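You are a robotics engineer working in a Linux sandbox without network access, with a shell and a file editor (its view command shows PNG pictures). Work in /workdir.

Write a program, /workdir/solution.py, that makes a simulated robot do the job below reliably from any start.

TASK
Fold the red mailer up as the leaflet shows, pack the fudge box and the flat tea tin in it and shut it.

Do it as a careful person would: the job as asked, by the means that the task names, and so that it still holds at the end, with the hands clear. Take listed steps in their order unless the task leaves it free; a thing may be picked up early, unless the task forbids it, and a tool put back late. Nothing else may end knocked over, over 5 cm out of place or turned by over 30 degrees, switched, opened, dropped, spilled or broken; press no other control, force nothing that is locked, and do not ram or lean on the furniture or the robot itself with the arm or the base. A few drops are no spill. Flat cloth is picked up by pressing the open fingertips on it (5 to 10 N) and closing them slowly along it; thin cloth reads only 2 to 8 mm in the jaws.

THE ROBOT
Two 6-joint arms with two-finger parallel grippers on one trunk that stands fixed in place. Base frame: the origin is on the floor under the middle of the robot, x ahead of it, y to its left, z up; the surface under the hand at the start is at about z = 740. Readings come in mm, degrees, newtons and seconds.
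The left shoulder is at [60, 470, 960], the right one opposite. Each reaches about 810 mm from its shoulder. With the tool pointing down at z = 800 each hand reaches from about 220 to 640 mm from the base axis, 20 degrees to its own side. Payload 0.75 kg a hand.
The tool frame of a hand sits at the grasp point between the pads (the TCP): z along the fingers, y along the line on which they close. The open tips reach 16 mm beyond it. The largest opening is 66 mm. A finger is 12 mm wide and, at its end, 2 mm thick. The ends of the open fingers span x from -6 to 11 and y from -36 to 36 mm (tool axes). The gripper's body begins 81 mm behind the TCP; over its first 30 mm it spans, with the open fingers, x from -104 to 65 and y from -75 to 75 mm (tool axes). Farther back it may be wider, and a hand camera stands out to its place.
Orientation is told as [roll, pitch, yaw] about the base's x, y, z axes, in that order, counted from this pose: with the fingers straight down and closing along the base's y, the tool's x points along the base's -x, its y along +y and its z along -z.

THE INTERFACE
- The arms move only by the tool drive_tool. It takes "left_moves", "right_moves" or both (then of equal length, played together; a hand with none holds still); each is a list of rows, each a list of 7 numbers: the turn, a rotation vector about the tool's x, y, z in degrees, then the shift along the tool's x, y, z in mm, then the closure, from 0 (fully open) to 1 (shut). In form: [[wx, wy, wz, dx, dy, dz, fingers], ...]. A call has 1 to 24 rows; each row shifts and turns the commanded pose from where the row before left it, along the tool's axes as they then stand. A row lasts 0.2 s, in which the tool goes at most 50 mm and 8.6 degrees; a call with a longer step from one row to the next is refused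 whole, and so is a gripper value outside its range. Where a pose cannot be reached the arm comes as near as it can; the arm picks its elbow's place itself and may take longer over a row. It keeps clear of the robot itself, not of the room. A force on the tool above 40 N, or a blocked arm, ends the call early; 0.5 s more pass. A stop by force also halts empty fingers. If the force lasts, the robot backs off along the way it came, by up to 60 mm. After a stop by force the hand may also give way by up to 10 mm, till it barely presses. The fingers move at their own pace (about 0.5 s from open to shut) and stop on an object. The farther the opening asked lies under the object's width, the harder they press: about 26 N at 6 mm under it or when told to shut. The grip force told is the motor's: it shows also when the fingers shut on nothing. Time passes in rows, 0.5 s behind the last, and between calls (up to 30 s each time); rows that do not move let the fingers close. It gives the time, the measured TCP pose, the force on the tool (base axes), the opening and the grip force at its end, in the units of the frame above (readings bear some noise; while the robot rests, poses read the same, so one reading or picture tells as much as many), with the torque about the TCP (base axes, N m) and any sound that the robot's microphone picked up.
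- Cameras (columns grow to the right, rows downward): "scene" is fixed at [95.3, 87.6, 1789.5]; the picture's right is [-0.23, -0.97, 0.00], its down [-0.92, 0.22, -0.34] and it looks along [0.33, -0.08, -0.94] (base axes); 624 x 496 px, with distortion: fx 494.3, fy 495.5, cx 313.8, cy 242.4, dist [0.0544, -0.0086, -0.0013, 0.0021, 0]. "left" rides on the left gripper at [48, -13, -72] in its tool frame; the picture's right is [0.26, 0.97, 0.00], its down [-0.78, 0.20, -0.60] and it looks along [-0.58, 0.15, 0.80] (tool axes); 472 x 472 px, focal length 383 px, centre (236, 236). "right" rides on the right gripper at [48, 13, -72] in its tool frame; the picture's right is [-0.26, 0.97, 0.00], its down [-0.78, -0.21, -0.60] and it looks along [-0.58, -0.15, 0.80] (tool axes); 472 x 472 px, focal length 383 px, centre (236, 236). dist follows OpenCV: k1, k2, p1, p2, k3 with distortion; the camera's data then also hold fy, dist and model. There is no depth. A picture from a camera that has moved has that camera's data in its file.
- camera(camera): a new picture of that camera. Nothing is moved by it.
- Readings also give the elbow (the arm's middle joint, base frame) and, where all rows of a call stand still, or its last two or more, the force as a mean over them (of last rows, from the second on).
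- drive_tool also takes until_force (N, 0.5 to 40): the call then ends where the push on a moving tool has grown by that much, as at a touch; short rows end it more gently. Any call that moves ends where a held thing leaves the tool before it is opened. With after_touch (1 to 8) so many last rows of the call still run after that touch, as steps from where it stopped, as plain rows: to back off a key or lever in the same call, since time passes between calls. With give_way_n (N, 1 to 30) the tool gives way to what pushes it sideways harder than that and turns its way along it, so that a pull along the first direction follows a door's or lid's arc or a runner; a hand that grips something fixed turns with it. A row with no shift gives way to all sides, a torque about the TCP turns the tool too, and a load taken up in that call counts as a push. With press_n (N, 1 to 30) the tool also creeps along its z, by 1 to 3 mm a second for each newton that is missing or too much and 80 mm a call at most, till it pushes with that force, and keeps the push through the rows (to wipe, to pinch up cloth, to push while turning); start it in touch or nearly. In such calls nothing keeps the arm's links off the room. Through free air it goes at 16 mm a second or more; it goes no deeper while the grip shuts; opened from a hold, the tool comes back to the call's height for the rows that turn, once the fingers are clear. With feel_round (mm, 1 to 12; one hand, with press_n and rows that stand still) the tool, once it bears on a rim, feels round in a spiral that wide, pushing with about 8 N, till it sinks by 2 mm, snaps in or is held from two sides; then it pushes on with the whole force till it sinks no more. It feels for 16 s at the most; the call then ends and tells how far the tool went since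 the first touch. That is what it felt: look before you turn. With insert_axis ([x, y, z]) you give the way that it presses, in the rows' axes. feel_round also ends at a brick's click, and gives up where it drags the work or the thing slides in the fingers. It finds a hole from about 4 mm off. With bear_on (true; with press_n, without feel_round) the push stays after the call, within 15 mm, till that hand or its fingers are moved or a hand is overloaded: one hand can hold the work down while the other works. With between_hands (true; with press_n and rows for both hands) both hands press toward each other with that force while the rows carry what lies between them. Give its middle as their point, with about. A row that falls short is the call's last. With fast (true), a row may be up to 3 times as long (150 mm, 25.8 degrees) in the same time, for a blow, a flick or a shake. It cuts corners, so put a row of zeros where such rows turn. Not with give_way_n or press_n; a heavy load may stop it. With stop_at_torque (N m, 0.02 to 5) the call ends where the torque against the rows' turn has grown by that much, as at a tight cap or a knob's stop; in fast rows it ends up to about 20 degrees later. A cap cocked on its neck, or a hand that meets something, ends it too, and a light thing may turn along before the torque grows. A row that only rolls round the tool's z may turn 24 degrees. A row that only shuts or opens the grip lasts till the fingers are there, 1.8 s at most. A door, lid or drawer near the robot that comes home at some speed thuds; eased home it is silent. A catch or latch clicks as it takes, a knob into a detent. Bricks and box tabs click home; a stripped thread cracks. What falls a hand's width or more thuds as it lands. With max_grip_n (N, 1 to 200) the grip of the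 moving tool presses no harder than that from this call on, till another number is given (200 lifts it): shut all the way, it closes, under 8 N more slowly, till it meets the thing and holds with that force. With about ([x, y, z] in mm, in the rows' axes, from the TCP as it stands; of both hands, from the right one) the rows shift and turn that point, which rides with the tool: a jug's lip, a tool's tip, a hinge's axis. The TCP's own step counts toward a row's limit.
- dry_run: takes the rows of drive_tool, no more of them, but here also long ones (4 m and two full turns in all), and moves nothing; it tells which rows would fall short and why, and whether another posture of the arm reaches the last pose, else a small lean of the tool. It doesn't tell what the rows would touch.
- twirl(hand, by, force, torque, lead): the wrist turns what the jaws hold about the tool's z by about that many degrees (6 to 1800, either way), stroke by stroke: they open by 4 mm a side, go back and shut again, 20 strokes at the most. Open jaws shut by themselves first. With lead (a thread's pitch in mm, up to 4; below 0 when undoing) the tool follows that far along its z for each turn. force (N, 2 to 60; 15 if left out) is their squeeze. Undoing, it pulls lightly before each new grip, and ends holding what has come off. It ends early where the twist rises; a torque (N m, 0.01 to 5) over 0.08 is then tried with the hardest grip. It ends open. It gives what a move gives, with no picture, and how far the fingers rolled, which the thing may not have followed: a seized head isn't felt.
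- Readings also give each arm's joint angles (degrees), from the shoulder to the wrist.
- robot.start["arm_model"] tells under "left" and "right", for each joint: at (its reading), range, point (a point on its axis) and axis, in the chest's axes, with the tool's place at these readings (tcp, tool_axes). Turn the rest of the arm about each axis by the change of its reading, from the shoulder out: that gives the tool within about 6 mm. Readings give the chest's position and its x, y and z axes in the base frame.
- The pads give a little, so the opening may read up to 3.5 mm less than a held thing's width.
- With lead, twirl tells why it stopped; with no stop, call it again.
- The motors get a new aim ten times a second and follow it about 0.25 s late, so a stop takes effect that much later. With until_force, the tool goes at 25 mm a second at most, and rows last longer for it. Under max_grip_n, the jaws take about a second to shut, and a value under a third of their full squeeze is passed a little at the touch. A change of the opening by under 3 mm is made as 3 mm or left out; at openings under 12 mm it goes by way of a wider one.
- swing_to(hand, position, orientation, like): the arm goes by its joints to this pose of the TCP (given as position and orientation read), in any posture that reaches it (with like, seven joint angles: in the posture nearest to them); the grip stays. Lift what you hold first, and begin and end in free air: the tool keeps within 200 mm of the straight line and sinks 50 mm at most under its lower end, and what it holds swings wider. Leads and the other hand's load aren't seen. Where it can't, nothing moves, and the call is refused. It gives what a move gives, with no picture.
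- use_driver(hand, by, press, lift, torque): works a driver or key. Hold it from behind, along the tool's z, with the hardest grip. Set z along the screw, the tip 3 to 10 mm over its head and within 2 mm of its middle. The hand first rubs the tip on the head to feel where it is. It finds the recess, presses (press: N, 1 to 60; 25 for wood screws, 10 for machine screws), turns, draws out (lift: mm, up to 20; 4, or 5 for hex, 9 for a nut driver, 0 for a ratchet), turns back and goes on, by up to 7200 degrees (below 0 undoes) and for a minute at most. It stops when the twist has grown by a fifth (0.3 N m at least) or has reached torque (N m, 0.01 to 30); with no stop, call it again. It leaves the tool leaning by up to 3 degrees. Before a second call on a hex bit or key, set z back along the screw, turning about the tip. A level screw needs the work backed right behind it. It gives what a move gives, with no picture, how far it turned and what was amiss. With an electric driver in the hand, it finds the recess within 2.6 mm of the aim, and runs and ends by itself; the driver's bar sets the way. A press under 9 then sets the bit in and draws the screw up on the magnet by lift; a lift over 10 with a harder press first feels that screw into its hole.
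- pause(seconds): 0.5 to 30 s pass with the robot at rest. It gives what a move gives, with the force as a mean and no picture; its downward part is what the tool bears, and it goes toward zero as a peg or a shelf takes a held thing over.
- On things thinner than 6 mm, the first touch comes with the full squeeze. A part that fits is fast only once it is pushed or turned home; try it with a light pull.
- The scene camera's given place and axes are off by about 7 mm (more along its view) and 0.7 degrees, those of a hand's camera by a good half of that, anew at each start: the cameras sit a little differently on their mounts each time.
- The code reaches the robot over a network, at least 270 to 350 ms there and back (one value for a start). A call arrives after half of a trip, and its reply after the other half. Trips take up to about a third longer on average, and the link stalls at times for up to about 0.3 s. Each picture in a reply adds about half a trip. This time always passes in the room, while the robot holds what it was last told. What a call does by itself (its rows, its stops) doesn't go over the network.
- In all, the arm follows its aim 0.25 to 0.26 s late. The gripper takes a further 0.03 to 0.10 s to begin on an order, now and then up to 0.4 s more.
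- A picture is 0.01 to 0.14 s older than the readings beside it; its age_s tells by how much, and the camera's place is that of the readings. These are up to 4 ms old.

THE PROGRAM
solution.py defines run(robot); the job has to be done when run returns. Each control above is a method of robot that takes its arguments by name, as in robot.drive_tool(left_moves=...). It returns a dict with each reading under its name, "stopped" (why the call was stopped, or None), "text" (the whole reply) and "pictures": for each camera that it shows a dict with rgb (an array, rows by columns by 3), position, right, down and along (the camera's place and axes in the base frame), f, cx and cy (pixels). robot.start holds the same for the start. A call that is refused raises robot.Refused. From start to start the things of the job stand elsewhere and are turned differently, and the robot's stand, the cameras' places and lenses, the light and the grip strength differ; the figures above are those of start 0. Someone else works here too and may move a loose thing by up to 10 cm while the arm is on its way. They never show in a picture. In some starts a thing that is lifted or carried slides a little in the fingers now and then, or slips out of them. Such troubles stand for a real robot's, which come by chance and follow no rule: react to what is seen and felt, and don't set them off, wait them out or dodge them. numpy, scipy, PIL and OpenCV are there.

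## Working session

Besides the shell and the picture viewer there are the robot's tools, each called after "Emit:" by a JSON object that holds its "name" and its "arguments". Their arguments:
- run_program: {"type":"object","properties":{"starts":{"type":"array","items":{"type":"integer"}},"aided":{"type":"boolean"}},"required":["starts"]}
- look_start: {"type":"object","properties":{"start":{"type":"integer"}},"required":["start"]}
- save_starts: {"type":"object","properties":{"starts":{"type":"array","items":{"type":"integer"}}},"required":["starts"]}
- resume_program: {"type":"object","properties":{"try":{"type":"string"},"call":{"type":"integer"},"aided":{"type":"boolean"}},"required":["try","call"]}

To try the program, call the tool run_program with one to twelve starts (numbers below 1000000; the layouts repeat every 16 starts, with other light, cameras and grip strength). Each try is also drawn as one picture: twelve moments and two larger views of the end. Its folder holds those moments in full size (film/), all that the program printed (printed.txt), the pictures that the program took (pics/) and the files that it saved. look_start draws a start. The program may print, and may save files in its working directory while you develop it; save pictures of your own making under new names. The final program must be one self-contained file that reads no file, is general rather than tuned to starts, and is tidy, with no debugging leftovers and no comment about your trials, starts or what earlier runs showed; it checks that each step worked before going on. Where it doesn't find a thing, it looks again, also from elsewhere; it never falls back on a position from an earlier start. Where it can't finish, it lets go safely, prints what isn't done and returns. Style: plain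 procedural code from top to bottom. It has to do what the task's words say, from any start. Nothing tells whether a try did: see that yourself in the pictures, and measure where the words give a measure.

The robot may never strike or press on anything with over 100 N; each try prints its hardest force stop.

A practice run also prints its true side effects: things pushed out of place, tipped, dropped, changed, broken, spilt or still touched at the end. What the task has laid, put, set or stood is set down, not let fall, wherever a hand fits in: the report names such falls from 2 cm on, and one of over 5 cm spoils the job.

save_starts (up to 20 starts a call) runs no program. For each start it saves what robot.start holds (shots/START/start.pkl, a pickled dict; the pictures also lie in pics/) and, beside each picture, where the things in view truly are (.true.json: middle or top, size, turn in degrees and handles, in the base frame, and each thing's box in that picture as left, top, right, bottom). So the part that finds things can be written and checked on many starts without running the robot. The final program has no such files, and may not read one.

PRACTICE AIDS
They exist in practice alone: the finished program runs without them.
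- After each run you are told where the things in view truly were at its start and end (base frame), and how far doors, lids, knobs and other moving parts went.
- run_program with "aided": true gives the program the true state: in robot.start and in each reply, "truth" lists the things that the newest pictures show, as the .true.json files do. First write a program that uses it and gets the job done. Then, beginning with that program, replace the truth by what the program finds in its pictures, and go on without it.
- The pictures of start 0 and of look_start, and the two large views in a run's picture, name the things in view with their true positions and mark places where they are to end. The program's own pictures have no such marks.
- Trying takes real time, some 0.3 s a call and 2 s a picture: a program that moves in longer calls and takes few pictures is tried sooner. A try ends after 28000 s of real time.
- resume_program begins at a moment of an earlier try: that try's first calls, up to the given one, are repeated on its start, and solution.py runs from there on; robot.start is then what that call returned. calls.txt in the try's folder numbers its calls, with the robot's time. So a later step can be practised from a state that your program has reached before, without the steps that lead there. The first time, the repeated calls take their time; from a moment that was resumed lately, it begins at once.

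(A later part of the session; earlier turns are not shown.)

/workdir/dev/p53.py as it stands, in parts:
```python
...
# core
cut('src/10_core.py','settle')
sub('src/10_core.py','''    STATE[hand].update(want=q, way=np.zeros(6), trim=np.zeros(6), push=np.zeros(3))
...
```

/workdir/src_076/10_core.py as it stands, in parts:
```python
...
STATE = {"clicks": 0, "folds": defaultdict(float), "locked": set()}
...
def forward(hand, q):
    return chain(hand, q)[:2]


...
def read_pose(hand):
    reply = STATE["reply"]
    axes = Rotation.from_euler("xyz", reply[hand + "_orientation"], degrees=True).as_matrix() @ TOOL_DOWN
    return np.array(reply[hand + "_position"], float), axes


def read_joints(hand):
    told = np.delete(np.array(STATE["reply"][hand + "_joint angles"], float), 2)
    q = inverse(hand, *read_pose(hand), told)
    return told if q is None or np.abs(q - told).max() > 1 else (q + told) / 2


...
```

```bash
cd /workdir && grep -n "def true_pose" -A22 src/10_core* && cat dev/final.py && ls src
```

```text
177:def true_pose(hand):
178-    """Where the TCP is, going by the readings and the calibration."""
179-    q, (p, axes) = read_joints(hand), read_pose(hand)
180-    p0, axes0 = forward(hand, q)
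181-    p1, axes1 = forward(hand, q + STATE[hand]["offset"])
182-    return p + p1 - p0, axes1
183-
184-
185-def true_point(hand, point=TIP):
186-    p, axes = true_pose(hand)
187-    return p + axes @ point
188-
189-
190-def wanted_pose(hand):
191-    return forward(hand, STATE[hand]["want"])
192-
193-
194-def opening(hand):
195-    return STATE["reply"][hand + "_grip_width"]
196-
197-
198-def lag(hand):
199-    """How far the fingertips are from where they are wanted."""
import glob,re,ast
text=''.join(open(f).read() for f in sorted(glob.glob('/workdir/src/*.py')))
text=''.join(l for l in text.splitlines(True) if not re.match(r'\s+say(_plain|_fit)?\(',l))
assert 'say' not in re.findall(r'\w+',text)
ast.parse(text)
open('/workdir/solution.py','w').write(text)
print(len(text.splitlines()),'lines; longest',sorted(len(l) for l in text.splitlines())[-8:])
tree=ast.parse(text)
names=[n.id for n in ast.walk(tree) if isinstance(n,ast.Name) and isinstance(n.ctx,ast.Load)]
for n in tree.body:
    for d in ([n.name] if isinstance(n,(ast.FunctionDef,ast.ClassDef)) else [t.id for a in getattr(n,'targets',[]) for t in ast.walk(a) if isinstance(t,ast.Name)]):
        if d not in names: print('unused',d)
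    if isinstance(n,ast.FunctionDef):
        used={m.id for m in ast.walk(n) if isinstance(m,ast.Name) and isinstance(m.ctx,ast.Load)}
        for m in ast.walk(n):
            v=m.id if isinstance(m,ast.Name) and isinstance(m.ctx,ast.Store) else m.arg if isinstance(m,ast.arg) else None
            if v and v!='_' and v not in used: print('unused local',n.name,v)
10_core.py
20_blank.py
30_model.py
35_survey.py
40_acts.py
45_place.py
50_walls.py
55_ears.py
60_rolls.py
65_items.py
70_pack.py
80_lid.py
90_run.py
```

```bash
cd /workdir && python3 - <<'E'
f='src/10_core.py'
t=open(f).read()
a='''    q, (p, axes) = read_joints(hand), read_pose(hand)
    p0, axes0 = forward(hand, q)
    p1, axes1 = forward(hand, q + STATE[hand]["offset"])
    return p + p1 - p0, axes1
'''
b='''    q = read_joints(hand)
    corrected, axes = forward(hand, q + STATE[hand]["offset"])
    return read_pose(hand)[0] + corrected - forward(hand, q)[0], axes
'''
assert a in t
open(f,'w').write(t.replace(a,b))
E
python3 dev/final.py && cp solution.py final_082.py && cp -r src src_082
```

```text
1893 lines; longest [129, 130, 131, 132, 132, 133, 133, 135]
unused run
```

Emit:
{"name": "run_program", "arguments": {"starts": [1000,1001,1002,1003,1004,1005,1006,1007,1008,1009,1010,1011]}}

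```text
start 1000: the program ran to its end; ended at 1541 s after 545 calls; force stops 0; side effects: none; picture: runs/082_start1000/film.png
truly, at the start (base frame, mm): red mailer middle [331.0, 123.0, 741.0], turned -105.0 degrees; fudge box middle [254.0, 383.0, 748.0], turned 62.0 degrees; red mailer inside top [335.0, 122.0, 743.0], turned -105.0 degrees; flat tea tin middle [335.0, -294.0, 748.0], turned 162.0 degrees; red mailer right wall top middle [293.0, -22.0, 741.0], turned to -0.0 degrees (shut 90.0, open 0.0); red mailer right outer wall middle [301.0, 9.0, 741.0], turned to -0.0 degrees (shut 90.0, open 0.0); red mailer right inner wall middle [285.0, -53.0, 741.0], turned to -0.0 degrees (shut 90.0, open 0.0); red mailer right front ear middle [227.0, 39.0, 741.0], turned to -0.0 degrees (shut 90.0, open 0.0); red mailer right back ear middle [380.0, -1.0, 741.0], turned to 0.0 degrees (shut 90.0, open 0.0); red mailer front wall middle [253.0, 143.0, 741.0], turned to 0.0 degrees (shut 90.0, open 0.0); red mailer right lid wing middle [461.0, -13.0, 741.0], turned to 0.0 degrees (shut 90.0, open 0.0); red mailer back wall middle [409.0, 102.0, 741.0], turned to -0.0 degrees (shut 90.0, open 0.0); red mailer left wall top middle [369.0, 268.0, 741.0], turned to -0.0 degrees (shut 90.0, open 0.0); red mailer left outer wall middle [361.0, 236.0, 741.0], turned to -0.0 degrees (shut 90.0, open 0.0); red mailer left inner wall middle [377.0, 298.0, 741.0], turned to -0.0 degrees (shut 90.0, open 0.0); red mailer left back ear middle [435.0, 206.0, 741.0], turned to 0.0 degrees (shut 90.0, open 0.0)
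truly, at the end (base frame, mm): red mailer left wall top middle [388.0, 86.0, 799.0], turned to 93.2 degrees (shut 90.0, open 0.0); red mailer right wall top middle [393.0, -84.0, 799.0], turned to 93.4 degrees (shut 90.0, open 0.0); red mailer left outer wall middle [388.0, 90.0, 771.0], turned to 89.5 degrees (shut 90.0, open 0.0); red mailer left lid wing middle [389.0, 79.0, 776.0], turned to 88.9 degrees (shut 90.0, open 0.0); red mailer right outer wall middle [393.0, -87.0, 771.0], turned to 89.5 degrees (shut 90.0, open 0.0); red mailer left inner wall middle [388.0, 83.0, 771.0], turned to 86.1 degrees (shut 90.0, open 0.0); red mailer right lid wing middle [394.0, -76.0, 776.0], turned to 88.9 degrees (shut 90.0, open 0.0); red mailer right inner wall middle [393.0, -80.0, 771.0], turned to 85.9 degrees (shut 90.0, open 0.0); red mailer lid middle [391.0, 1.0, 797.0], turned to 91.3 degrees (shut 90.0, open 0.0); red mailer front wall middle [339.0, 0.0, 770.0], turned to 89.2 degrees (shut 90.0, open 0.0); red mailer tuck flap middle [342.0, 0.0, 770.0], turned to 88.2 degrees (shut 90.0, open 0.0); red mailer back wall middle [441.0, 3.0, 771.0], turned to 91.2 degrees (shut 90.0, open 0.0); mailer leaflet middle [748.0, 128.0, 873.0], turned -87.0 degrees
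truly, parts that move: red mailer right wall top turns from 90 (shut) to 0 (open) degrees: -0 at the start, -3.8 to 94.9 on the way, 93.4 at the end; red mailer right outer wall turns from 90 (shut) to 0 (open) degrees: -0 at the start, -0.1 to 90.7 on the way, 89.5 at the end; red mailer right inner wall turns from 90 (shut) to 0 (open) degrees: -0 at the start, -0 to 109.4 on the way, 85.9 at the end; red mailer right front ear turns from 90 (shut) to 0 (open) degrees: -0 at the start, -25.9 to 165.1 on the way, 89.4 at the end; red mailer right back ear turns from 90 (shut) to 0 (open) degrees: 0 at the start, -31.3 to 164.9 on the way, 89.4 at the end; red mailer front wall turns from 90 (shut) to 0 (open) degrees: 0 at the start, 0 to 146.2 on the way, 89.2 at the end; red mailer right lid wing turns from 90 (shut) to 0 (open) degrees: 0 at the start, -0.5 to 161.5 on the way, 88.9 at the end; red mailer back wall turns from 90 (shut) to 0 (open) degrees: -0 at the start, -0 to 145.2 on the way, 91.2 at the end
The mailer is folded, packed and shut.

start 1001: the program ran to its end; ended at 1583 s after 556 calls; force stops 0; side effects: none; picture: runs/082_start1001/film.png
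truly, at the start (base frame, mm): red mailer middle [385.0, -31.0, 741.0], turned -52.0 degrees; fudge box middle [361.0, 351.0, 748.0], turned 135.0 degrees; red mailer inside top [388.0, -28.0, 743.0], turned -52.0 degrees; flat tea tin middle [343.0, -423.0, 748.0], turned -158.0 degrees; red mailer right front ear middle [388.0, -164.0, 741.0], turned to -0.0 degrees (shut 90.0, open 0.0); red mailer right outer wall middle [457.0, -124.0, 741.0], turned to -0.0 degrees (shut 90.0, open 0.0); red mailer right wall top middle [477.0, -149.0, 741.0], turned to -0.0 degrees (shut 90.0, open 0.0); red mailer front wall middle [322.0, -79.0, 741.0], turned to 0.0 degrees (shut 90.0, open 0.0); red mailer right inner wall middle [496.0, -174.0, 741.0], turned to -0.0 degrees (shut 90.0, open 0.0); red mailer left back ear middle [382.0, 103.0, 741.0], turned to 0.0 degrees (shut 90.0, open 0.0); red mailer left outer wall middle [314.0, 63.0, 741.0], turned to -0.0 degrees (shut 90.0, open 0.0); red mailer left wall top middle [294.0, 88.0, 741.0], turned to -0.0 degrees (shut 90.0, open 0.0); red mailer left inner wall middle [275.0, 113.0, 741.0], turned to -0.0 degrees (shut 90.0, open 0.0); red mailer left lid wing middle [452.0, 145.0, 741.0], turned to 0.0 degrees (shut 90.0, open 0.0); red mailer right back ear middle [513.0, -68.0, 741.0], turned to 0.0 degrees (shut 90.0, open 0.0); red mailer left front ear middle [257.0, 6.0, 741.0], turned to -0.0 degrees (shut 90.0, open 0.0)
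truly, at the end (base frame, mm): red mailer left wall top middle [380.0, 86.0, 799.0], turned to 92.8 degrees (shut 90.0, open 0.0); red mailer right wall top middle [389.0, -84.0, 799.0], turned to 93.9 degrees (shut 90.0, open 0.0); red mailer left outer wall middle [379.0, 89.0, 771.0], turned to 89.5 degrees (shut 90.0, open 0.0); red mailer right outer wall middle [390.0, -87.0, 771.0], turned to 89.5 degrees (shut 90.0, open 0.0); red mailer left lid wing middle [381.0, 78.0, 776.0], turned to 88.9 degrees (shut 90.0, open 0.0); red mailer left inner wall middle [380.0, 82.0, 771.0], turned to 86.5 degrees (shut 90.0, open 0.0); red mailer right lid wing middle [390.0, -76.0, 776.0], turned to 88.9 degrees (shut 90.0, open 0.0); red mailer right inner wall middle [389.0, -80.0, 771.0], turned to 85.4 degrees (shut 90.0, open 0.0); red mailer lid middle [385.0, 1.0, 797.0], turned to 91.3 degrees (shut 90.0, open 0.0); red mailer front wall middle [333.0, -2.0, 770.0], turned to 89.2 degrees (shut 90.0, open 0.0); red mailer tuck flap middle [336.0, -2.0, 770.0], turned to 88.2 degrees (shut 90.0, open 0.0); red mailer back wall middle [435.0, 4.0, 771.0], turned to 91.2 degrees (shut 90.0, open 0.0)
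truly, parts that move: red mailer right front ear turns from 90 (shut) to 0 (open) degrees: -0 at the start, -26.8 to 165.8 on the way, 89.4 at the end; red mailer right outer wall turns from 90 (shut) to 0 (open) degrees: -0 at the start, -0.1 to 91.1 on the way, 89.5 at the end; red mailer right wall top turns from 90 (shut) to 0 (open) degrees: -0 at the start, -3.6 to 95.2 on the way, 93.9 at the end; red mailer front wall turns from 90 (shut) to 0 (open) degrees: 0 at the start, 0 to 146.1 on the way, 89.2 at the end; red mailer right inner wall turns from 90 (shut) to 0 (open) degrees: -0 at the start, -0.1 to 109.6 on the way, 85.4 at the end; red mailer left back ear turns from 90 (shut) to 0 (open) degrees: 0 at the start, -23.4 to 160.8 on the way, 89.4 at the end; red mailer left outer wall turns from 90 (shut) to 0 (open) degrees: -0 at the start, -4.3 to 90.5 on the way, 89.5 at the end; red mailer left wall top turns from 90 (shut) to 0 (open) degrees: -0 at the start, -1.7 to 98.2 on the way, 92.8 at the end
The mailer is folded, packed and shut.

start 1002: the program ran to its end; ended at 1659 s after 603 calls; force stops 1, the hardest at 40 N; side effects: none; picture: runs/082_start1002/film.png
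truly, at the start (base frame, mm): red mailer middle [366.0, -89.0, 741.0], turned -137.0 degrees; fudge box middle [296.0, 330.0, 748.0], turned -81.0 degrees; red mailer inside top [369.0, -92.0, 743.0], turned -137.0 degrees; flat tea tin middle [267.0, -403.0, 748.0], turned 108.0 degrees; red mailer left front ear middle [390.0, 42.0, 741.0], turned to -0.0 degrees (shut 90.0, open 0.0); red mailer front wall middle [311.0, -30.0, 741.0], turned to 0.0 degrees (shut 90.0, open 0.0); red mailer left outer wall middle [452.0, -9.0, 741.0], turned to -0.0 degrees (shut 90.0, open 0.0); red mailer left wall top middle [475.0, 13.0, 741.0], turned to -0.0 degrees (shut 90.0, open 0.0); red mailer left inner wall middle [498.0, 35.0, 741.0], turned to -0.0 degrees (shut 90.0, open 0.0); red mailer right lid wing middle [403.0, -273.0, 741.0], turned to 0.0 degrees (shut 90.0, open 0.0); red mailer right front ear middle [233.0, -104.0, 741.0], turned to -0.0 degrees (shut 90.0, open 0.0); red mailer right back ear middle [341.0, -220.0, 741.0], turned to 0.0 degrees (shut 90.0, open 0.0); red mailer left back ear middle [498.0, -73.0, 741.0], turned to 0.0 degrees (shut 90.0, open 0.0); red mailer lid middle [475.0, -205.0, 741.0], turned to -0.0 degrees (shut 90.0, open 0.0); red mailer tuck flap middle [526.0, -260.0, 741.0], turned to -0.0 degrees (shut 90.0, open 0.0); red mailer back wall middle [421.0, -148.0, 741.0], turned to -0.0 degrees (shut 90.0, open 0.0)
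truly, at the end (base frame, mm): red mailer right wall top middle [385.0, -94.0, 799.0], turned to 92.9 degrees (shut 90.0, open 0.0); red mailer left wall top middle [383.0, 76.0, 799.0], turned to 92.7 degrees (shut 90.0, open 0.0); red mailer right outer wall middle [385.0, -98.0, 771.0], turned to 89.5 degrees (shut 90.0, open 0.0); red mailer right lid wing middle [386.0, -86.0, 776.0], turned to 88.9 degrees (shut 90.0, open 0.0); red mailer right inner wall middle [385.0, -90.0, 771.0], turned to 86.4 degrees (shut 90.0, open 0.0); red mailer left outer wall middle [383.0, 80.0, 771.0], turned to 89.5 degrees (shut 90.0, open 0.0); red mailer left lid wing middle [384.0, 68.0, 776.0], turned to 88.9 degrees (shut 90.0, open 0.0); red mailer left inner wall middle [383.0, 72.0, 771.0], turned to 86.6 degrees (shut 90.0, open 0.0); red mailer lid middle [384.0, -9.0, 797.0], turned to 91.3 degrees (shut 90.0, open 0.0); red mailer front wall middle [332.0, -10.0, 770.0], turned to 89.2 degrees (shut 90.0, open 0.0); red mailer tuck flap middle [335.0, -9.0, 769.0], turned to 88.2 degrees (shut 90.0, open 0.0); red mailer back wall middle [435.0, -8.0, 771.0], turned to 91.2 degrees (shut 90.0, open 0.0)
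truly, parts that move: red mailer left front ear turns from 90 (shut) to 0 (open) degrees: -0 at the start, -27.2 to 168.6 on the way, 89.4 at the end; red mailer front wall turns from 90 (shut) to 0 (open) degrees: 0 at the start, 0 to 146.2 on the way, 89.2 at the end; red mailer left outer wall turns from 90 (shut) to 0 (open) degrees: -0 at the start, -3.2 to 90.5 on the way, 89.5 at the end; red mailer left wall top turns from 90 (shut) to 0 (open) degrees: -0 at the start, -3.7 to 95.4 on the way, 92.7 at the end; red mailer left inner wall turns from 90 (shut) to 0 (open) degrees: -0 at the start, -0 to 108.8 on the way, 86.6 at the end; red mailer right lid wing turns from 90 (shut) to 0 (open) degrees: 0 at the start, -0.2 to 163.2 on the way, 88.9 at the end; red mailer right front ear turns from 90 (shut) to 0 (open) degrees: -0 at the start, -25.7 to 167.2 on the way, 89.4 at the end; red mailer right back ear turns from 90 (shut) to 0 (open) degrees: 0 at the start, -31.6 to 161.1 on the way, 89.4 at the end
The flat mailer has stuck on its way.
The mailer is folded, packed and shut.

start 1003: the program ran to its end; ended at 1648 s after 586 calls; force stops 0; side effects: none; picture: runs/082_start1003/film.png
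truly, at the start (base frame, mm): red mailer middle [398.0, 80.0, 741.0], turned -146.0 degrees; fudge box middle [460.0, 338.0, 748.0], turned 59.0 degrees; red mailer inside top [400.0, 76.0, 743.0], turned -146.0 degrees; flat tea tin middle [528.0, -287.0, 748.0], turned -57.0 degrees; red mailer front wall middle [353.0, 146.0, 741.0], turned to 0.0 degrees (shut 90.0, open 0.0); red mailer left front ear middle [443.0, 205.0, 741.0], turned to -0.0 degrees (shut 90.0, open 0.0); red mailer right lid wing middle [407.0, -108.0, 741.0], turned to 0.0 degrees (shut 90.0, open 0.0); red mailer right back ear middle [354.0, -46.0, 741.0], turned to 0.0 degrees (shut 90.0, open 0.0); red mailer left outer wall middle [495.0, 146.0, 741.0], turned to -0.0 degrees (shut 90.0, open 0.0); red mailer right front ear middle [265.0, 85.0, 741.0], turned to -0.0 degrees (shut 90.0, open 0.0); red mailer left wall top middle [522.0, 164.0, 741.0], turned to -0.0 degrees (shut 90.0, open 0.0); red mailer right wall top middle [274.0, -4.0, 741.0], turned to -0.0 degrees (shut 90.0, open 0.0); red mailer right inner wall middle [248.0, -22.0, 741.0], turned to 0.0 degrees (shut 90.0, open 0.0); red mailer right outer wall middle [301.0, 14.0, 741.0], turned to -0.0 degrees (shut 90.0, open 0.0); red mailer left inner wall middle [548.0, 181.0, 741.0], turned to -0.0 degrees (shut 90.0, open 0.0); red mailer lid middle [488.0, -52.0, 741.0], turned to -0.0 degrees (shut 90.0, open 0.0)
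truly, at the end (base frame, mm): red mailer left wall top middle [390.0, 84.0, 799.0], turned to 92.8 degrees (shut 90.0, open 0.0); red mailer right wall top middle [394.0, -86.0, 799.0], turned to 93.2 degrees (shut 90.0, open 0.0); red mailer left outer wall middle [390.0, 88.0, 771.0], turned to 89.5 degrees (shut 90.0, open 0.0); red mailer left lid wing middle [391.0, 76.0, 776.0], turned to 89.4 degrees (shut 90.0, open 0.0); red mailer left inner wall middle [390.0, 80.0, 771.0], turned to 86.5 degrees (shut 90.0, open 0.0); red mailer right outer wall middle [394.0, -89.0, 771.0], turned to 89.5 degrees (shut 90.0, open 0.0); red mailer right lid wing middle [395.0, -78.0, 776.0], turned to 88.9 degrees (shut 90.0, open 0.0); red mailer right inner wall middle [394.0, -82.0, 771.0], turned to 86.0 degrees (shut 90.0, open 0.0); red mailer lid middle [392.0, -1.0, 797.0], turned to 91.3 degrees (shut 90.0, open 0.0); red mailer tuck flap middle [343.0, -2.0, 770.0], turned to 88.3 degrees (shut 90.0, open 0.0); red mailer front wall middle [340.0, -2.0, 770.0], turned to 89.3 degrees (shut 90.0, open 0.0); red mailer back wall middle [443.0, 0.0, 771.0], turned to 91.2 degrees (shut 90.0, open 0.0)
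truly, parts that move: red mailer front wall turns from 90 (shut) to 0 (open) degrees: 0 at the start, 0 to 146.2 on the way, 89.3 at the end; red mailer left front ear turns from 90 (shut) to 0 (open) degrees: -0 at the start, -26.9 to 165.7 on the way, 89.4 at the end; red mailer right lid wing turns from 90 (shut) to 0 (open) degrees: 0 at the start, 0 to 161.2 on the way, 88.9 at the end; red mailer right back ear turns from 90 (shut) to 0 (open) degrees: 0 at the start, -31.9 to 161.7 on the way, 89.4 at the end; red mailer left outer wall turns from 90 (shut) to 0 (open) degrees: -0 at the start, -3.5 to 90.5 on the way, 89.5 at the end; red mailer right front ear turns from 90 (shut) to 0 (open) degrees: -0 at the start, -26.2 to 167.2 on the way, 89.4 at the end; red mailer left wall top turns from 90 (shut) to 0 (open) degrees: -0 at the start, -3.7 to 98.4 on the way, 92.8 at the end; red mailer right wall top turns from 90 (shut) to 0 (open) degrees: -0 at the start, -0 to 95.1 on the way, 93.2 at the end
The mailer is folded, packed and shut.

start 1004: the program ran to its end; ended at 249 s after 98 calls; force stops 0; side effects: none; picture: runs/082_start1004/film.png
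truly, at the start (base frame, mm): red mailer middle [372.0, -49.0, 741.0], turned -102.0 degrees; red mailer inside top [376.0, -50.0, 743.0], turned -102.0 degrees; flat tea tin middle [360.0, -397.0, 748.0], turned 118.0 degrees; red mailer left inner wall middle [411.0, 128.0, 741.0], turned to -0.0 degrees (shut 90.0, open 0.0); red mailer left wall top middle [404.0, 97.0, 741.0], turned to -0.0 degrees (shut 90.0, open 0.0); red mailer left outer wall middle [397.0, 66.0, 741.0], turned to -0.0 degrees (shut 90.0, open 0.0); red mailer left front ear middle [318.0, 72.0, 741.0], turned to -0.0 degrees (shut 90.0, open 0.0); red mailer left back ear middle [472.0, 39.0, 741.0], turned to 0.0 degrees (shut 90.0, open 0.0); red mailer front wall middle [294.0, -32.0, 741.0], turned to 0.0 degrees (shut 90.0, open 0.0); red mailer right outer wall middle [348.0, -164.0, 741.0], turned to -0.0 degrees (shut 90.0, open 0.0); red mailer right wall top middle [341.0, -196.0, 741.0], turned to -0.0 degrees (shut 90.0, open 0.0); red mailer left lid wing middle [549.0, 13.0, 741.0], turned to 0.0 degrees (shut 90.0, open 0.0); red mailer right front ear middle [272.0, -138.0, 741.0], turned to -0.0 degrees (shut 90.0, open 0.0); red mailer right inner wall middle [334.0, -226.0, 741.0], turned to -0.0 degrees (shut 90.0, open 0.0); red mailer back wall middle [451.0, -66.0, 741.0], turned to -0.0 degrees (shut 90.0, open 0.0); red mailer right back ear middle [427.0, -171.0, 741.0], turned to 0.0 degrees (shut 90.0, open 0.0)
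truly, at the end (base frame, mm): red mailer middle [372.0, -49.0, 741.0], turned -102.0 degrees; fudge box middle [351.0, 414.0, 748.0], turned 106.0 degrees; red mailer inside top [376.0, -50.0, 743.0], turned -102.0 degrees; flat tea tin middle [360.0, -397.0, 748.0], turned 118.0 degrees; red mailer right inner wall middle [334.0, -226.0, 741.0], turned to -0.0 degrees (shut 90.0, open 0.0); red mailer right wall top middle [341.0, -196.0, 741.0], turned to -0.0 degrees (shut 90.0, open 0.0); red mailer right back ear middle [427.0, -171.0, 741.0], turned to 0.0 degrees (shut 90.0, open 0.0); red mailer right outer wall middle [348.0, -164.0, 741.0], turned to -0.0 degrees (shut 90.0, open 0.0); red mailer right lid wing middle [508.0, -179.0, 741.0], turned to 0.0 degrees (shut 90.0, open 0.0); red mailer left inner wall middle [411.0, 128.0, 741.0], turned to -0.0 degrees (shut 90.0, open 0.0); red mailer right front ear middle [272.0, -138.0, 741.0], turned to -0.0 degrees (shut 90.0, open 0.0); red mailer left wall top middle [404.0, 97.0, 741.0], turned to -0.0 degrees (shut 90.0, open 0.0); red mailer left front ear middle [318.0, 72.0, 741.0], turned to -0.0 degrees (shut 90.0, open 0.0); red mailer left outer wall middle [397.0, 66.0, 741.0], turned to -0.0 degrees (shut 90.0, open 0.0); red mailer back wall middle [451.0, -66.0, 741.0], turned to -0.0 degrees (shut 90.0, open 0.0); red mailer lid middle [528.0, -83.0, 741.0], turned to -0.0 degrees (shut 90.0, open 0.0)
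truly, parts that move: red mailer left inner wall turns from 90 (shut) to 0 (open) degrees: -0 at the start, -0 to -0 on the way, -0 at the end; red mailer left wall top turns from 90 (shut) to 0 (open) degrees: -0 at the start, -0 to -0 on the way, -0 at the end; red mailer left outer wall turns from 90 (shut) to 0 (open) degrees: -0 at the start, -0 to -0 on the way, -0 at the end; red mailer left front ear turns from 90 (shut) to 0 (open) degrees: -0 at the start, -0 to -0 on the way, -0 at the end; red mailer left back ear turns from 90 (shut) to 0 (open) degrees: 0 at the start, 0 to 0 on the way, 0 at the end; red mailer front wall turns from 90 (shut) to 0 (open) degrees: 0 at the start, 0 to 0 on the way, 0 at the end; red mailer right outer wall turns from 90 (shut) to 0 (open) degrees: -0 at the start, -0 to -0 on the way, -0 at the end; red mailer right wall top turns from 90 (shut) to 0 (open) degrees: -0 at the start, -0 to -0 on the way, -0 at the end
Not yet done: clearing room round the mailer, since the mailer does not look as it should.
Not yet done: clearing room round the mailer, since the mailer does not look as it should.
Not yet done: clearing room round the mailer, since the mailer does not look as it should.
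Not yet done: clearing room round the mailer, since the mailer does not look as it should.
Not yet done: clearing room round the mailer, since the mailer does not look as it should.
Giving up: clearing room round the mailer has not worked. Not done: clearing room round the mailer; standing the front wall up; standing the back wall up; folding the right ears in; folding the left ears in; clearing room round the mailer; rolling the right side wall in; rolling the left side wall in; packing the fudge box; packing the flat tea tin; folding the lid's right flaps; folding the lid's left flaps; shutting the lid.

start 1005: the program ran to its end; ended at 1495 s after 534 calls; force stops 0; side effects: none; picture: runs/082_start1005/film.png
truly, at the start (base frame, mm): red mailer middle [330.0, -1.0, 741.0], turned -79.0 degrees; fudge box middle [269.0, 352.0, 748.0], turned 148.0 degrees; red mailer inside top [334.0, 0.0, 743.0], turned -79.0 degrees; flat tea tin middle [351.0, -321.0, 748.0], turned 112.0 degrees; red mailer right outer wall middle [353.0, -116.0, 741.0], turned to -0.0 degrees (shut 90.0, open 0.0); red mailer right wall top middle [360.0, -148.0, 741.0], turned to -0.0 degrees (shut 90.0, open 0.0); red mailer right front ear middle [274.0, -122.0, 741.0], turned to -0.0 degrees (shut 90.0, open 0.0); red mailer right inner wall middle [366.0, -179.0, 741.0], turned to -0.0 degrees (shut 90.0, open 0.0); red mailer right back ear middle [429.0, -91.0, 741.0], turned to 0.0 degrees (shut 90.0, open 0.0); red mailer front wall middle [252.0, -16.0, 741.0], turned to 0.0 degrees (shut 90.0, open 0.0); red mailer left outer wall middle [307.0, 114.0, 741.0], turned to -0.0 degrees (shut 90.0, open 0.0); red mailer left wall top middle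 [301.0, 146.0, 741.0], turned to -0.0 degrees (shut 90.0, open 0.0); red mailer left back ear middle [387.0, 120.0, 741.0], turned to 0.0 degrees (shut 90.0, open 0.0); red mailer left inner wall middle [295.0, 177.0, 741.0], turned to -0.0 degrees (shut 90.0, open 0.0); red mailer back wall middle [410.0, 15.0, 741.0], turned to -0.0 degrees (shut 90.0, open 0.0); red mailer left front ear middle [232.0, 89.0, 741.0], turned to -0.0 degrees (shut 90.0, open 0.0)
truly, at the end (base frame, mm): red mailer left wall top middle [383.0, 86.0, 799.0], turned to 92.9 degrees (shut 90.0, open 0.0); red mailer right wall top middle [389.0, -84.0, 799.0], turned to 92.8 degrees (shut 90.0, open 0.0); red mailer left outer wall middle [383.0, 89.0, 771.0], turned to 89.5 degrees (shut 90.0, open 0.0); red mailer left lid wing middle [385.0, 78.0, 776.0], turned to 88.9 degrees (shut 90.0, open 0.0); red mailer right outer wall middle [389.0, -88.0, 771.0], turned to 89.5 degrees (shut 90.0, open 0.0); red mailer left inner wall middle [384.0, 82.0, 771.0], turned to 86.4 degrees (shut 90.0, open 0.0); red mailer right lid wing middle [390.0, -77.0, 776.0], turned to 88.9 degrees (shut 90.0, open 0.0); red mailer right inner wall middle [389.0, -81.0, 771.0], turned to 86.5 degrees (shut 90.0, open 0.0); red mailer lid middle [387.0, 1.0, 797.0], turned to 91.3 degrees (shut 90.0, open 0.0); red mailer front wall middle [335.0, -1.0, 770.0], turned to 89.2 degrees (shut 90.0, open 0.0); red mailer tuck flap middle [338.0, -1.0, 769.0], turned to 88.2 degrees (shut 90.0, open 0.0); red mailer back wall middle [437.0, 2.0, 771.0], turned to 91.2 degrees (shut 90.0, open 0.0)
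truly, parts that move: red mailer right outer wall turns from 90 (shut) to 0 (open) degrees: -0 at the start, -0.1 to 91.1 on the way, 89.5 at the end; red mailer right wall top turns from 90 (shut) to 0 (open) degrees: -0 at the start, -3.8 to 95.2 on the way, 92.8 at the end; red mailer right front ear turns from 90 (shut) to 0 (open) degrees: -0 at the start, -26.3 to 166.8 on the way, 89.4 at the end; red mailer right inner wall turns from 90 (shut) to 0 (open) degrees: -0 at the start, -0 to 110.9 on the way, 86.5 at the end; red mailer right back ear turns from 90 (shut) to 0 (open) degrees: 0 at the start, -32 to 162.1 on the way, 89.4 at the end; red mailer front wall turns from 90 (shut) to 0 (open) degrees: 0 at the start, 0 to 146.3 on the way, 89.2 at the end; red mailer left outer wall turns from 90 (shut) to 0 (open) degrees: -0 at the start, -3.9 to 90.5 on the way, 89.5 at the end; red mailer left wall top turns from 90 (shut) to 0 (open) degrees: -0 at the start, -4 to 98.3 on the way, 92.9 at the end
The mailer is folded, packed and shut.

start 1006: the program ran to its end; ended at 1801 s after 623 calls; force stops 0; side effects: none; picture: runs/082_start1006/film.png
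truly, at the start (base frame, mm): red mailer middle [375.0, 67.0, 741.0], turned -101.0 degrees; fudge box middle [428.0, 332.0, 748.0], turned 9.0 degrees; red mailer inside top [379.0, 67.0, 743.0], turned -101.0 degrees; flat tea tin middle [418.0, -258.0, 748.0], turned -52.0 degrees; red mailer left outer wall middle [397.0, 183.0, 741.0], turned to -0.0 degrees (shut 90.0, open 0.0); red mailer left wall top middle [403.0, 215.0, 741.0], turned to -0.0 degrees (shut 90.0, open 0.0); red mailer left front ear middle [317.0, 188.0, 741.0], turned to -0.0 degrees (shut 90.0, open 0.0); red mailer left inner wall middle [408.0, 246.0, 741.0], turned to -0.0 degrees (shut 90.0, open 0.0); red mailer left back ear middle [472.0, 158.0, 741.0], turned to 0.0 degrees (shut 90.0, open 0.0); red mailer front wall middle [296.0, 82.0, 741.0], turned to 0.0 degrees (shut 90.0, open 0.0); red mailer back wall middle [454.0, 53.0, 741.0], turned to -0.0 degrees (shut 90.0, open 0.0); red mailer left lid wing middle [550.0, 134.0, 741.0], turned to 0.0 degrees (shut 90.0, open 0.0); red mailer right inner wall middle [341.0, -111.0, 741.0], turned to -0.0 degrees (shut 90.0, open 0.0); red mailer lid middle [531.0, 38.0, 741.0], turned to -0.0 degrees (shut 90.0, open 0.0); red mailer right front ear middle [277.0, -23.0, 741.0], turned to -0.0 degrees (shut 90.0, open 0.0); red mailer right wall top middle [347.0, -80.0, 741.0], turned to -0.0 degrees (shut 90.0, open 0.0)
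truly, at the end (base frame, mm): red mailer right wall top middle [382.0, -86.0, 799.0], turned to 92.8 degrees (shut 90.0, open 0.0); red mailer left wall top middle [384.0, 84.0, 799.0], turned to 91.7 degrees (shut 90.0, open 0.0); red mailer right outer wall middle [382.0, -90.0, 771.0], turned to 89.5 degrees (shut 90.0, open 0.0); red mailer left outer wall middle [384.0, 87.0, 771.0], turned to 89.5 degrees (shut 90.0, open 0.0); red mailer right lid wing middle [383.0, -79.0, 776.0], turned to 88.9 degrees (shut 90.0, open 0.0); red mailer left lid wing middle [385.0, 76.0, 776.0], turned to 88.9 degrees (shut 90.0, open 0.0); red mailer right inner wall middle [382.0, -83.0, 771.0], turned to 86.5 degrees (shut 90.0, open 0.0); red mailer left inner wall middle [384.0, 80.0, 771.0], turned to 87.6 degrees (shut 90.0, open 0.0); red mailer lid middle [383.0, -1.0, 797.0], turned to 91.3 degrees (shut 90.0, open 0.0); red mailer front wall middle [331.0, 0.0, 770.0], turned to 89.2 degrees (shut 90.0, open 0.0); red mailer tuck flap middle [334.0, 0.0, 769.0], turned to 88.2 degrees (shut 90.0, open 0.0); red mailer back wall middle [434.0, -2.0, 771.0], turned to 91.2 degrees (shut 90.0, open 0.0)
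truly, parts that move: red mailer left outer wall turns from 90 (shut) to 0 (open) degrees: -0 at the start, -3.1 to 90.5 on the way, 89.5 at the end; red mailer left wall top turns from 90 (shut) to 0 (open) degrees: -0 at the start, -3.5 to 98.4 on the way, 91.7 at the end; red mailer left front ear turns from 90 (shut) to 0 (open) degrees: -0 at the start, -24.8 to 165.7 on the way, 89.4 at the end; red mailer left inner wall turns from 90 (shut) to 0 (open) degrees: -0 at the start, -0 to 109.2 on the way, 87.6 at the end; red mailer left back ear turns from 90 (shut) to 0 (open) degrees: 0 at the start, -22.4 to 160.8 on the way, 89.4 at the end; red mailer front wall turns from 90 (shut) to 0 (open) degrees: 0 at the start, 0 to 145.6 on the way, 89.2 at the end; red mailer back wall turns from 90 (shut) to 0 (open) degrees: -0 at the start, -0.1 to 144.6 on the way, 91.2 at the end; red mailer left lid wing turns from 90 (shut) to 0 (open) degrees: 0 at the start, -1.4 to 160.1 on the way, 88.9 at the end
Not yet done: folding the lid's right flaps.
The mailer is folded, packed and shut.

start 1007: the program ran to its end; ended at 1740 s after 622 calls; force stops 1, the hardest at 40 N; side effects: none; picture: runs/082_start1007/film.png
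truly, at the start (base frame, mm): red mailer middle [369.0, -40.0, 741.0], turned -163.0 degrees; fudge box middle [386.0, 332.0, 748.0], turned -158.0 degrees; red mailer inside top [370.0, -44.0, 743.0], turned -163.0 degrees; flat tea tin middle [349.0, -436.0, 748.0], turned -16.0 degrees; red mailer lid middle [416.0, -192.0, 741.0], turned to -0.0 degrees (shut 90.0, open 0.0); red mailer right lid wing middle [322.0, -221.0, 741.0], turned to 0.0 degrees (shut 90.0, open 0.0); red mailer back wall middle [392.0, -117.0, 741.0], turned to -0.0 degrees (shut 90.0, open 0.0); red mailer right back ear middle [289.0, -147.0, 741.0], turned to 0.0 degrees (shut 90.0, open 0.0); red mailer tuck flap middle [438.0, -264.0, 741.0], turned to -0.0 degrees (shut 90.0, open 0.0); red mailer left lid wing middle [509.0, -164.0, 741.0], turned to 0.0 degrees (shut 90.0, open 0.0); red mailer front wall middle [345.0, 37.0, 741.0], turned to 0.0 degrees (shut 90.0, open 0.0); red mailer left back ear middle [495.0, -84.0, 741.0], turned to 0.0 degrees (shut 90.0, open 0.0); red mailer right outer wall middle [256.0, -74.0, 741.0], turned to -0.0 degrees (shut 90.0, open 0.0); red mailer left front ear middle [448.0, 67.0, 741.0], turned to -0.0 degrees (shut 90.0, open 0.0); red mailer right wall top middle [225.0, -84.0, 741.0], turned to -0.0 degrees (shut 90.0, open 0.0); red mailer right front ear middle [243.0, 4.0, 741.0], turned to -0.0 degrees (shut 90.0, open 0.0)
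truly, at the end (base frame, mm): red mailer left wall top middle [384.0, 83.0, 799.0], turned to 93.1 degrees (shut 90.0, open 0.0); red mailer right wall top middle [386.0, -87.0, 799.0], turned to 93.2 degrees (shut 90.0, open 0.0); red mailer left outer wall middle [384.0, 87.0, 771.0], turned to 89.5 degrees (shut 90.0, open 0.0); red mailer right outer wall middle [386.0, -90.0, 771.0], turned to 89.5 degrees (shut 90.0, open 0.0); red mailer left lid wing middle [386.0, 75.0, 776.0], turned to 88.9 degrees (shut 90.0, open 0.0); red mailer right lid wing middle [387.0, -79.0, 776.0], turned to 88.9 degrees (shut 90.0, open 0.0); red mailer left inner wall middle [384.0, 79.0, 771.0], turned to 86.2 degrees (shut 90.0, open 0.0); red mailer right inner wall middle [386.0, -83.0, 771.0], turned to 86.0 degrees (shut 90.0, open 0.0); red mailer lid middle [386.0, -2.0, 797.0], turned to 91.3 degrees (shut 90.0, open 0.0); red mailer front wall middle [333.0, -3.0, 770.0], turned to 89.2 degrees (shut 90.0, open 0.0); red mailer tuck flap middle [336.0, -2.0, 769.0], turned to 88.2 degrees (shut 90.0, open 0.0); red mailer back wall middle [436.0, -1.0, 771.0], turned to 91.3 degrees (shut 90.0, open 0.0)
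truly, parts that move: red mailer lid turns from 90 (shut) to 0 (open) degrees: -0 at the start, -22 to 91.4 on the way, 91.3 at the end; red mailer right lid wing turns from 90 (shut) to 0 (open) degrees: 0 at the start, 0 to 163.1 on the way, 88.9 at the end; red mailer back wall turns from 90 (shut) to 0 (open) degrees: -0 at the start, -0.2 to 145.2 on the way, 91.3 at the end; red mailer right back ear turns from 90 (shut) to 0 (open) degrees: 0 at the start, -31.4 to 162.6 on the way, 89.4 at the end; red mailer tuck flap turns from 90 (shut) to 0 (open) degrees: -0 at the start, -0 to 123.8 on the way, 88.2 at the end; red mailer left lid wing turns from 90 (shut) to 0 (open) degrees: 0 at the start, -1 to 163 on the way, 88.9 at the end; red mailer front wall turns from 90 (shut) to 0 (open) degrees: 0 at the start, 0 to 146 on the way, 89.2 at the end; red mailer left back ear turns from 90 (shut) to 0 (open) degrees: 0 at the start, -24 to 161 on the way, 89.4 at the end
Not yet done: rolling the left side wall in, since a move was stopped (stopped in row 4 (left hand): the force on the tool passed its limit at 40 N (the readings are from after the stop); the commanded pose is now the measured one).
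The mailer is folded, packed and shut.

start 1008: the program ran to its end; ended at 1790 s after 657 calls; force stops 1, the hardest at 40 N; side effects: none; picture: runs/082_start1008/film.png
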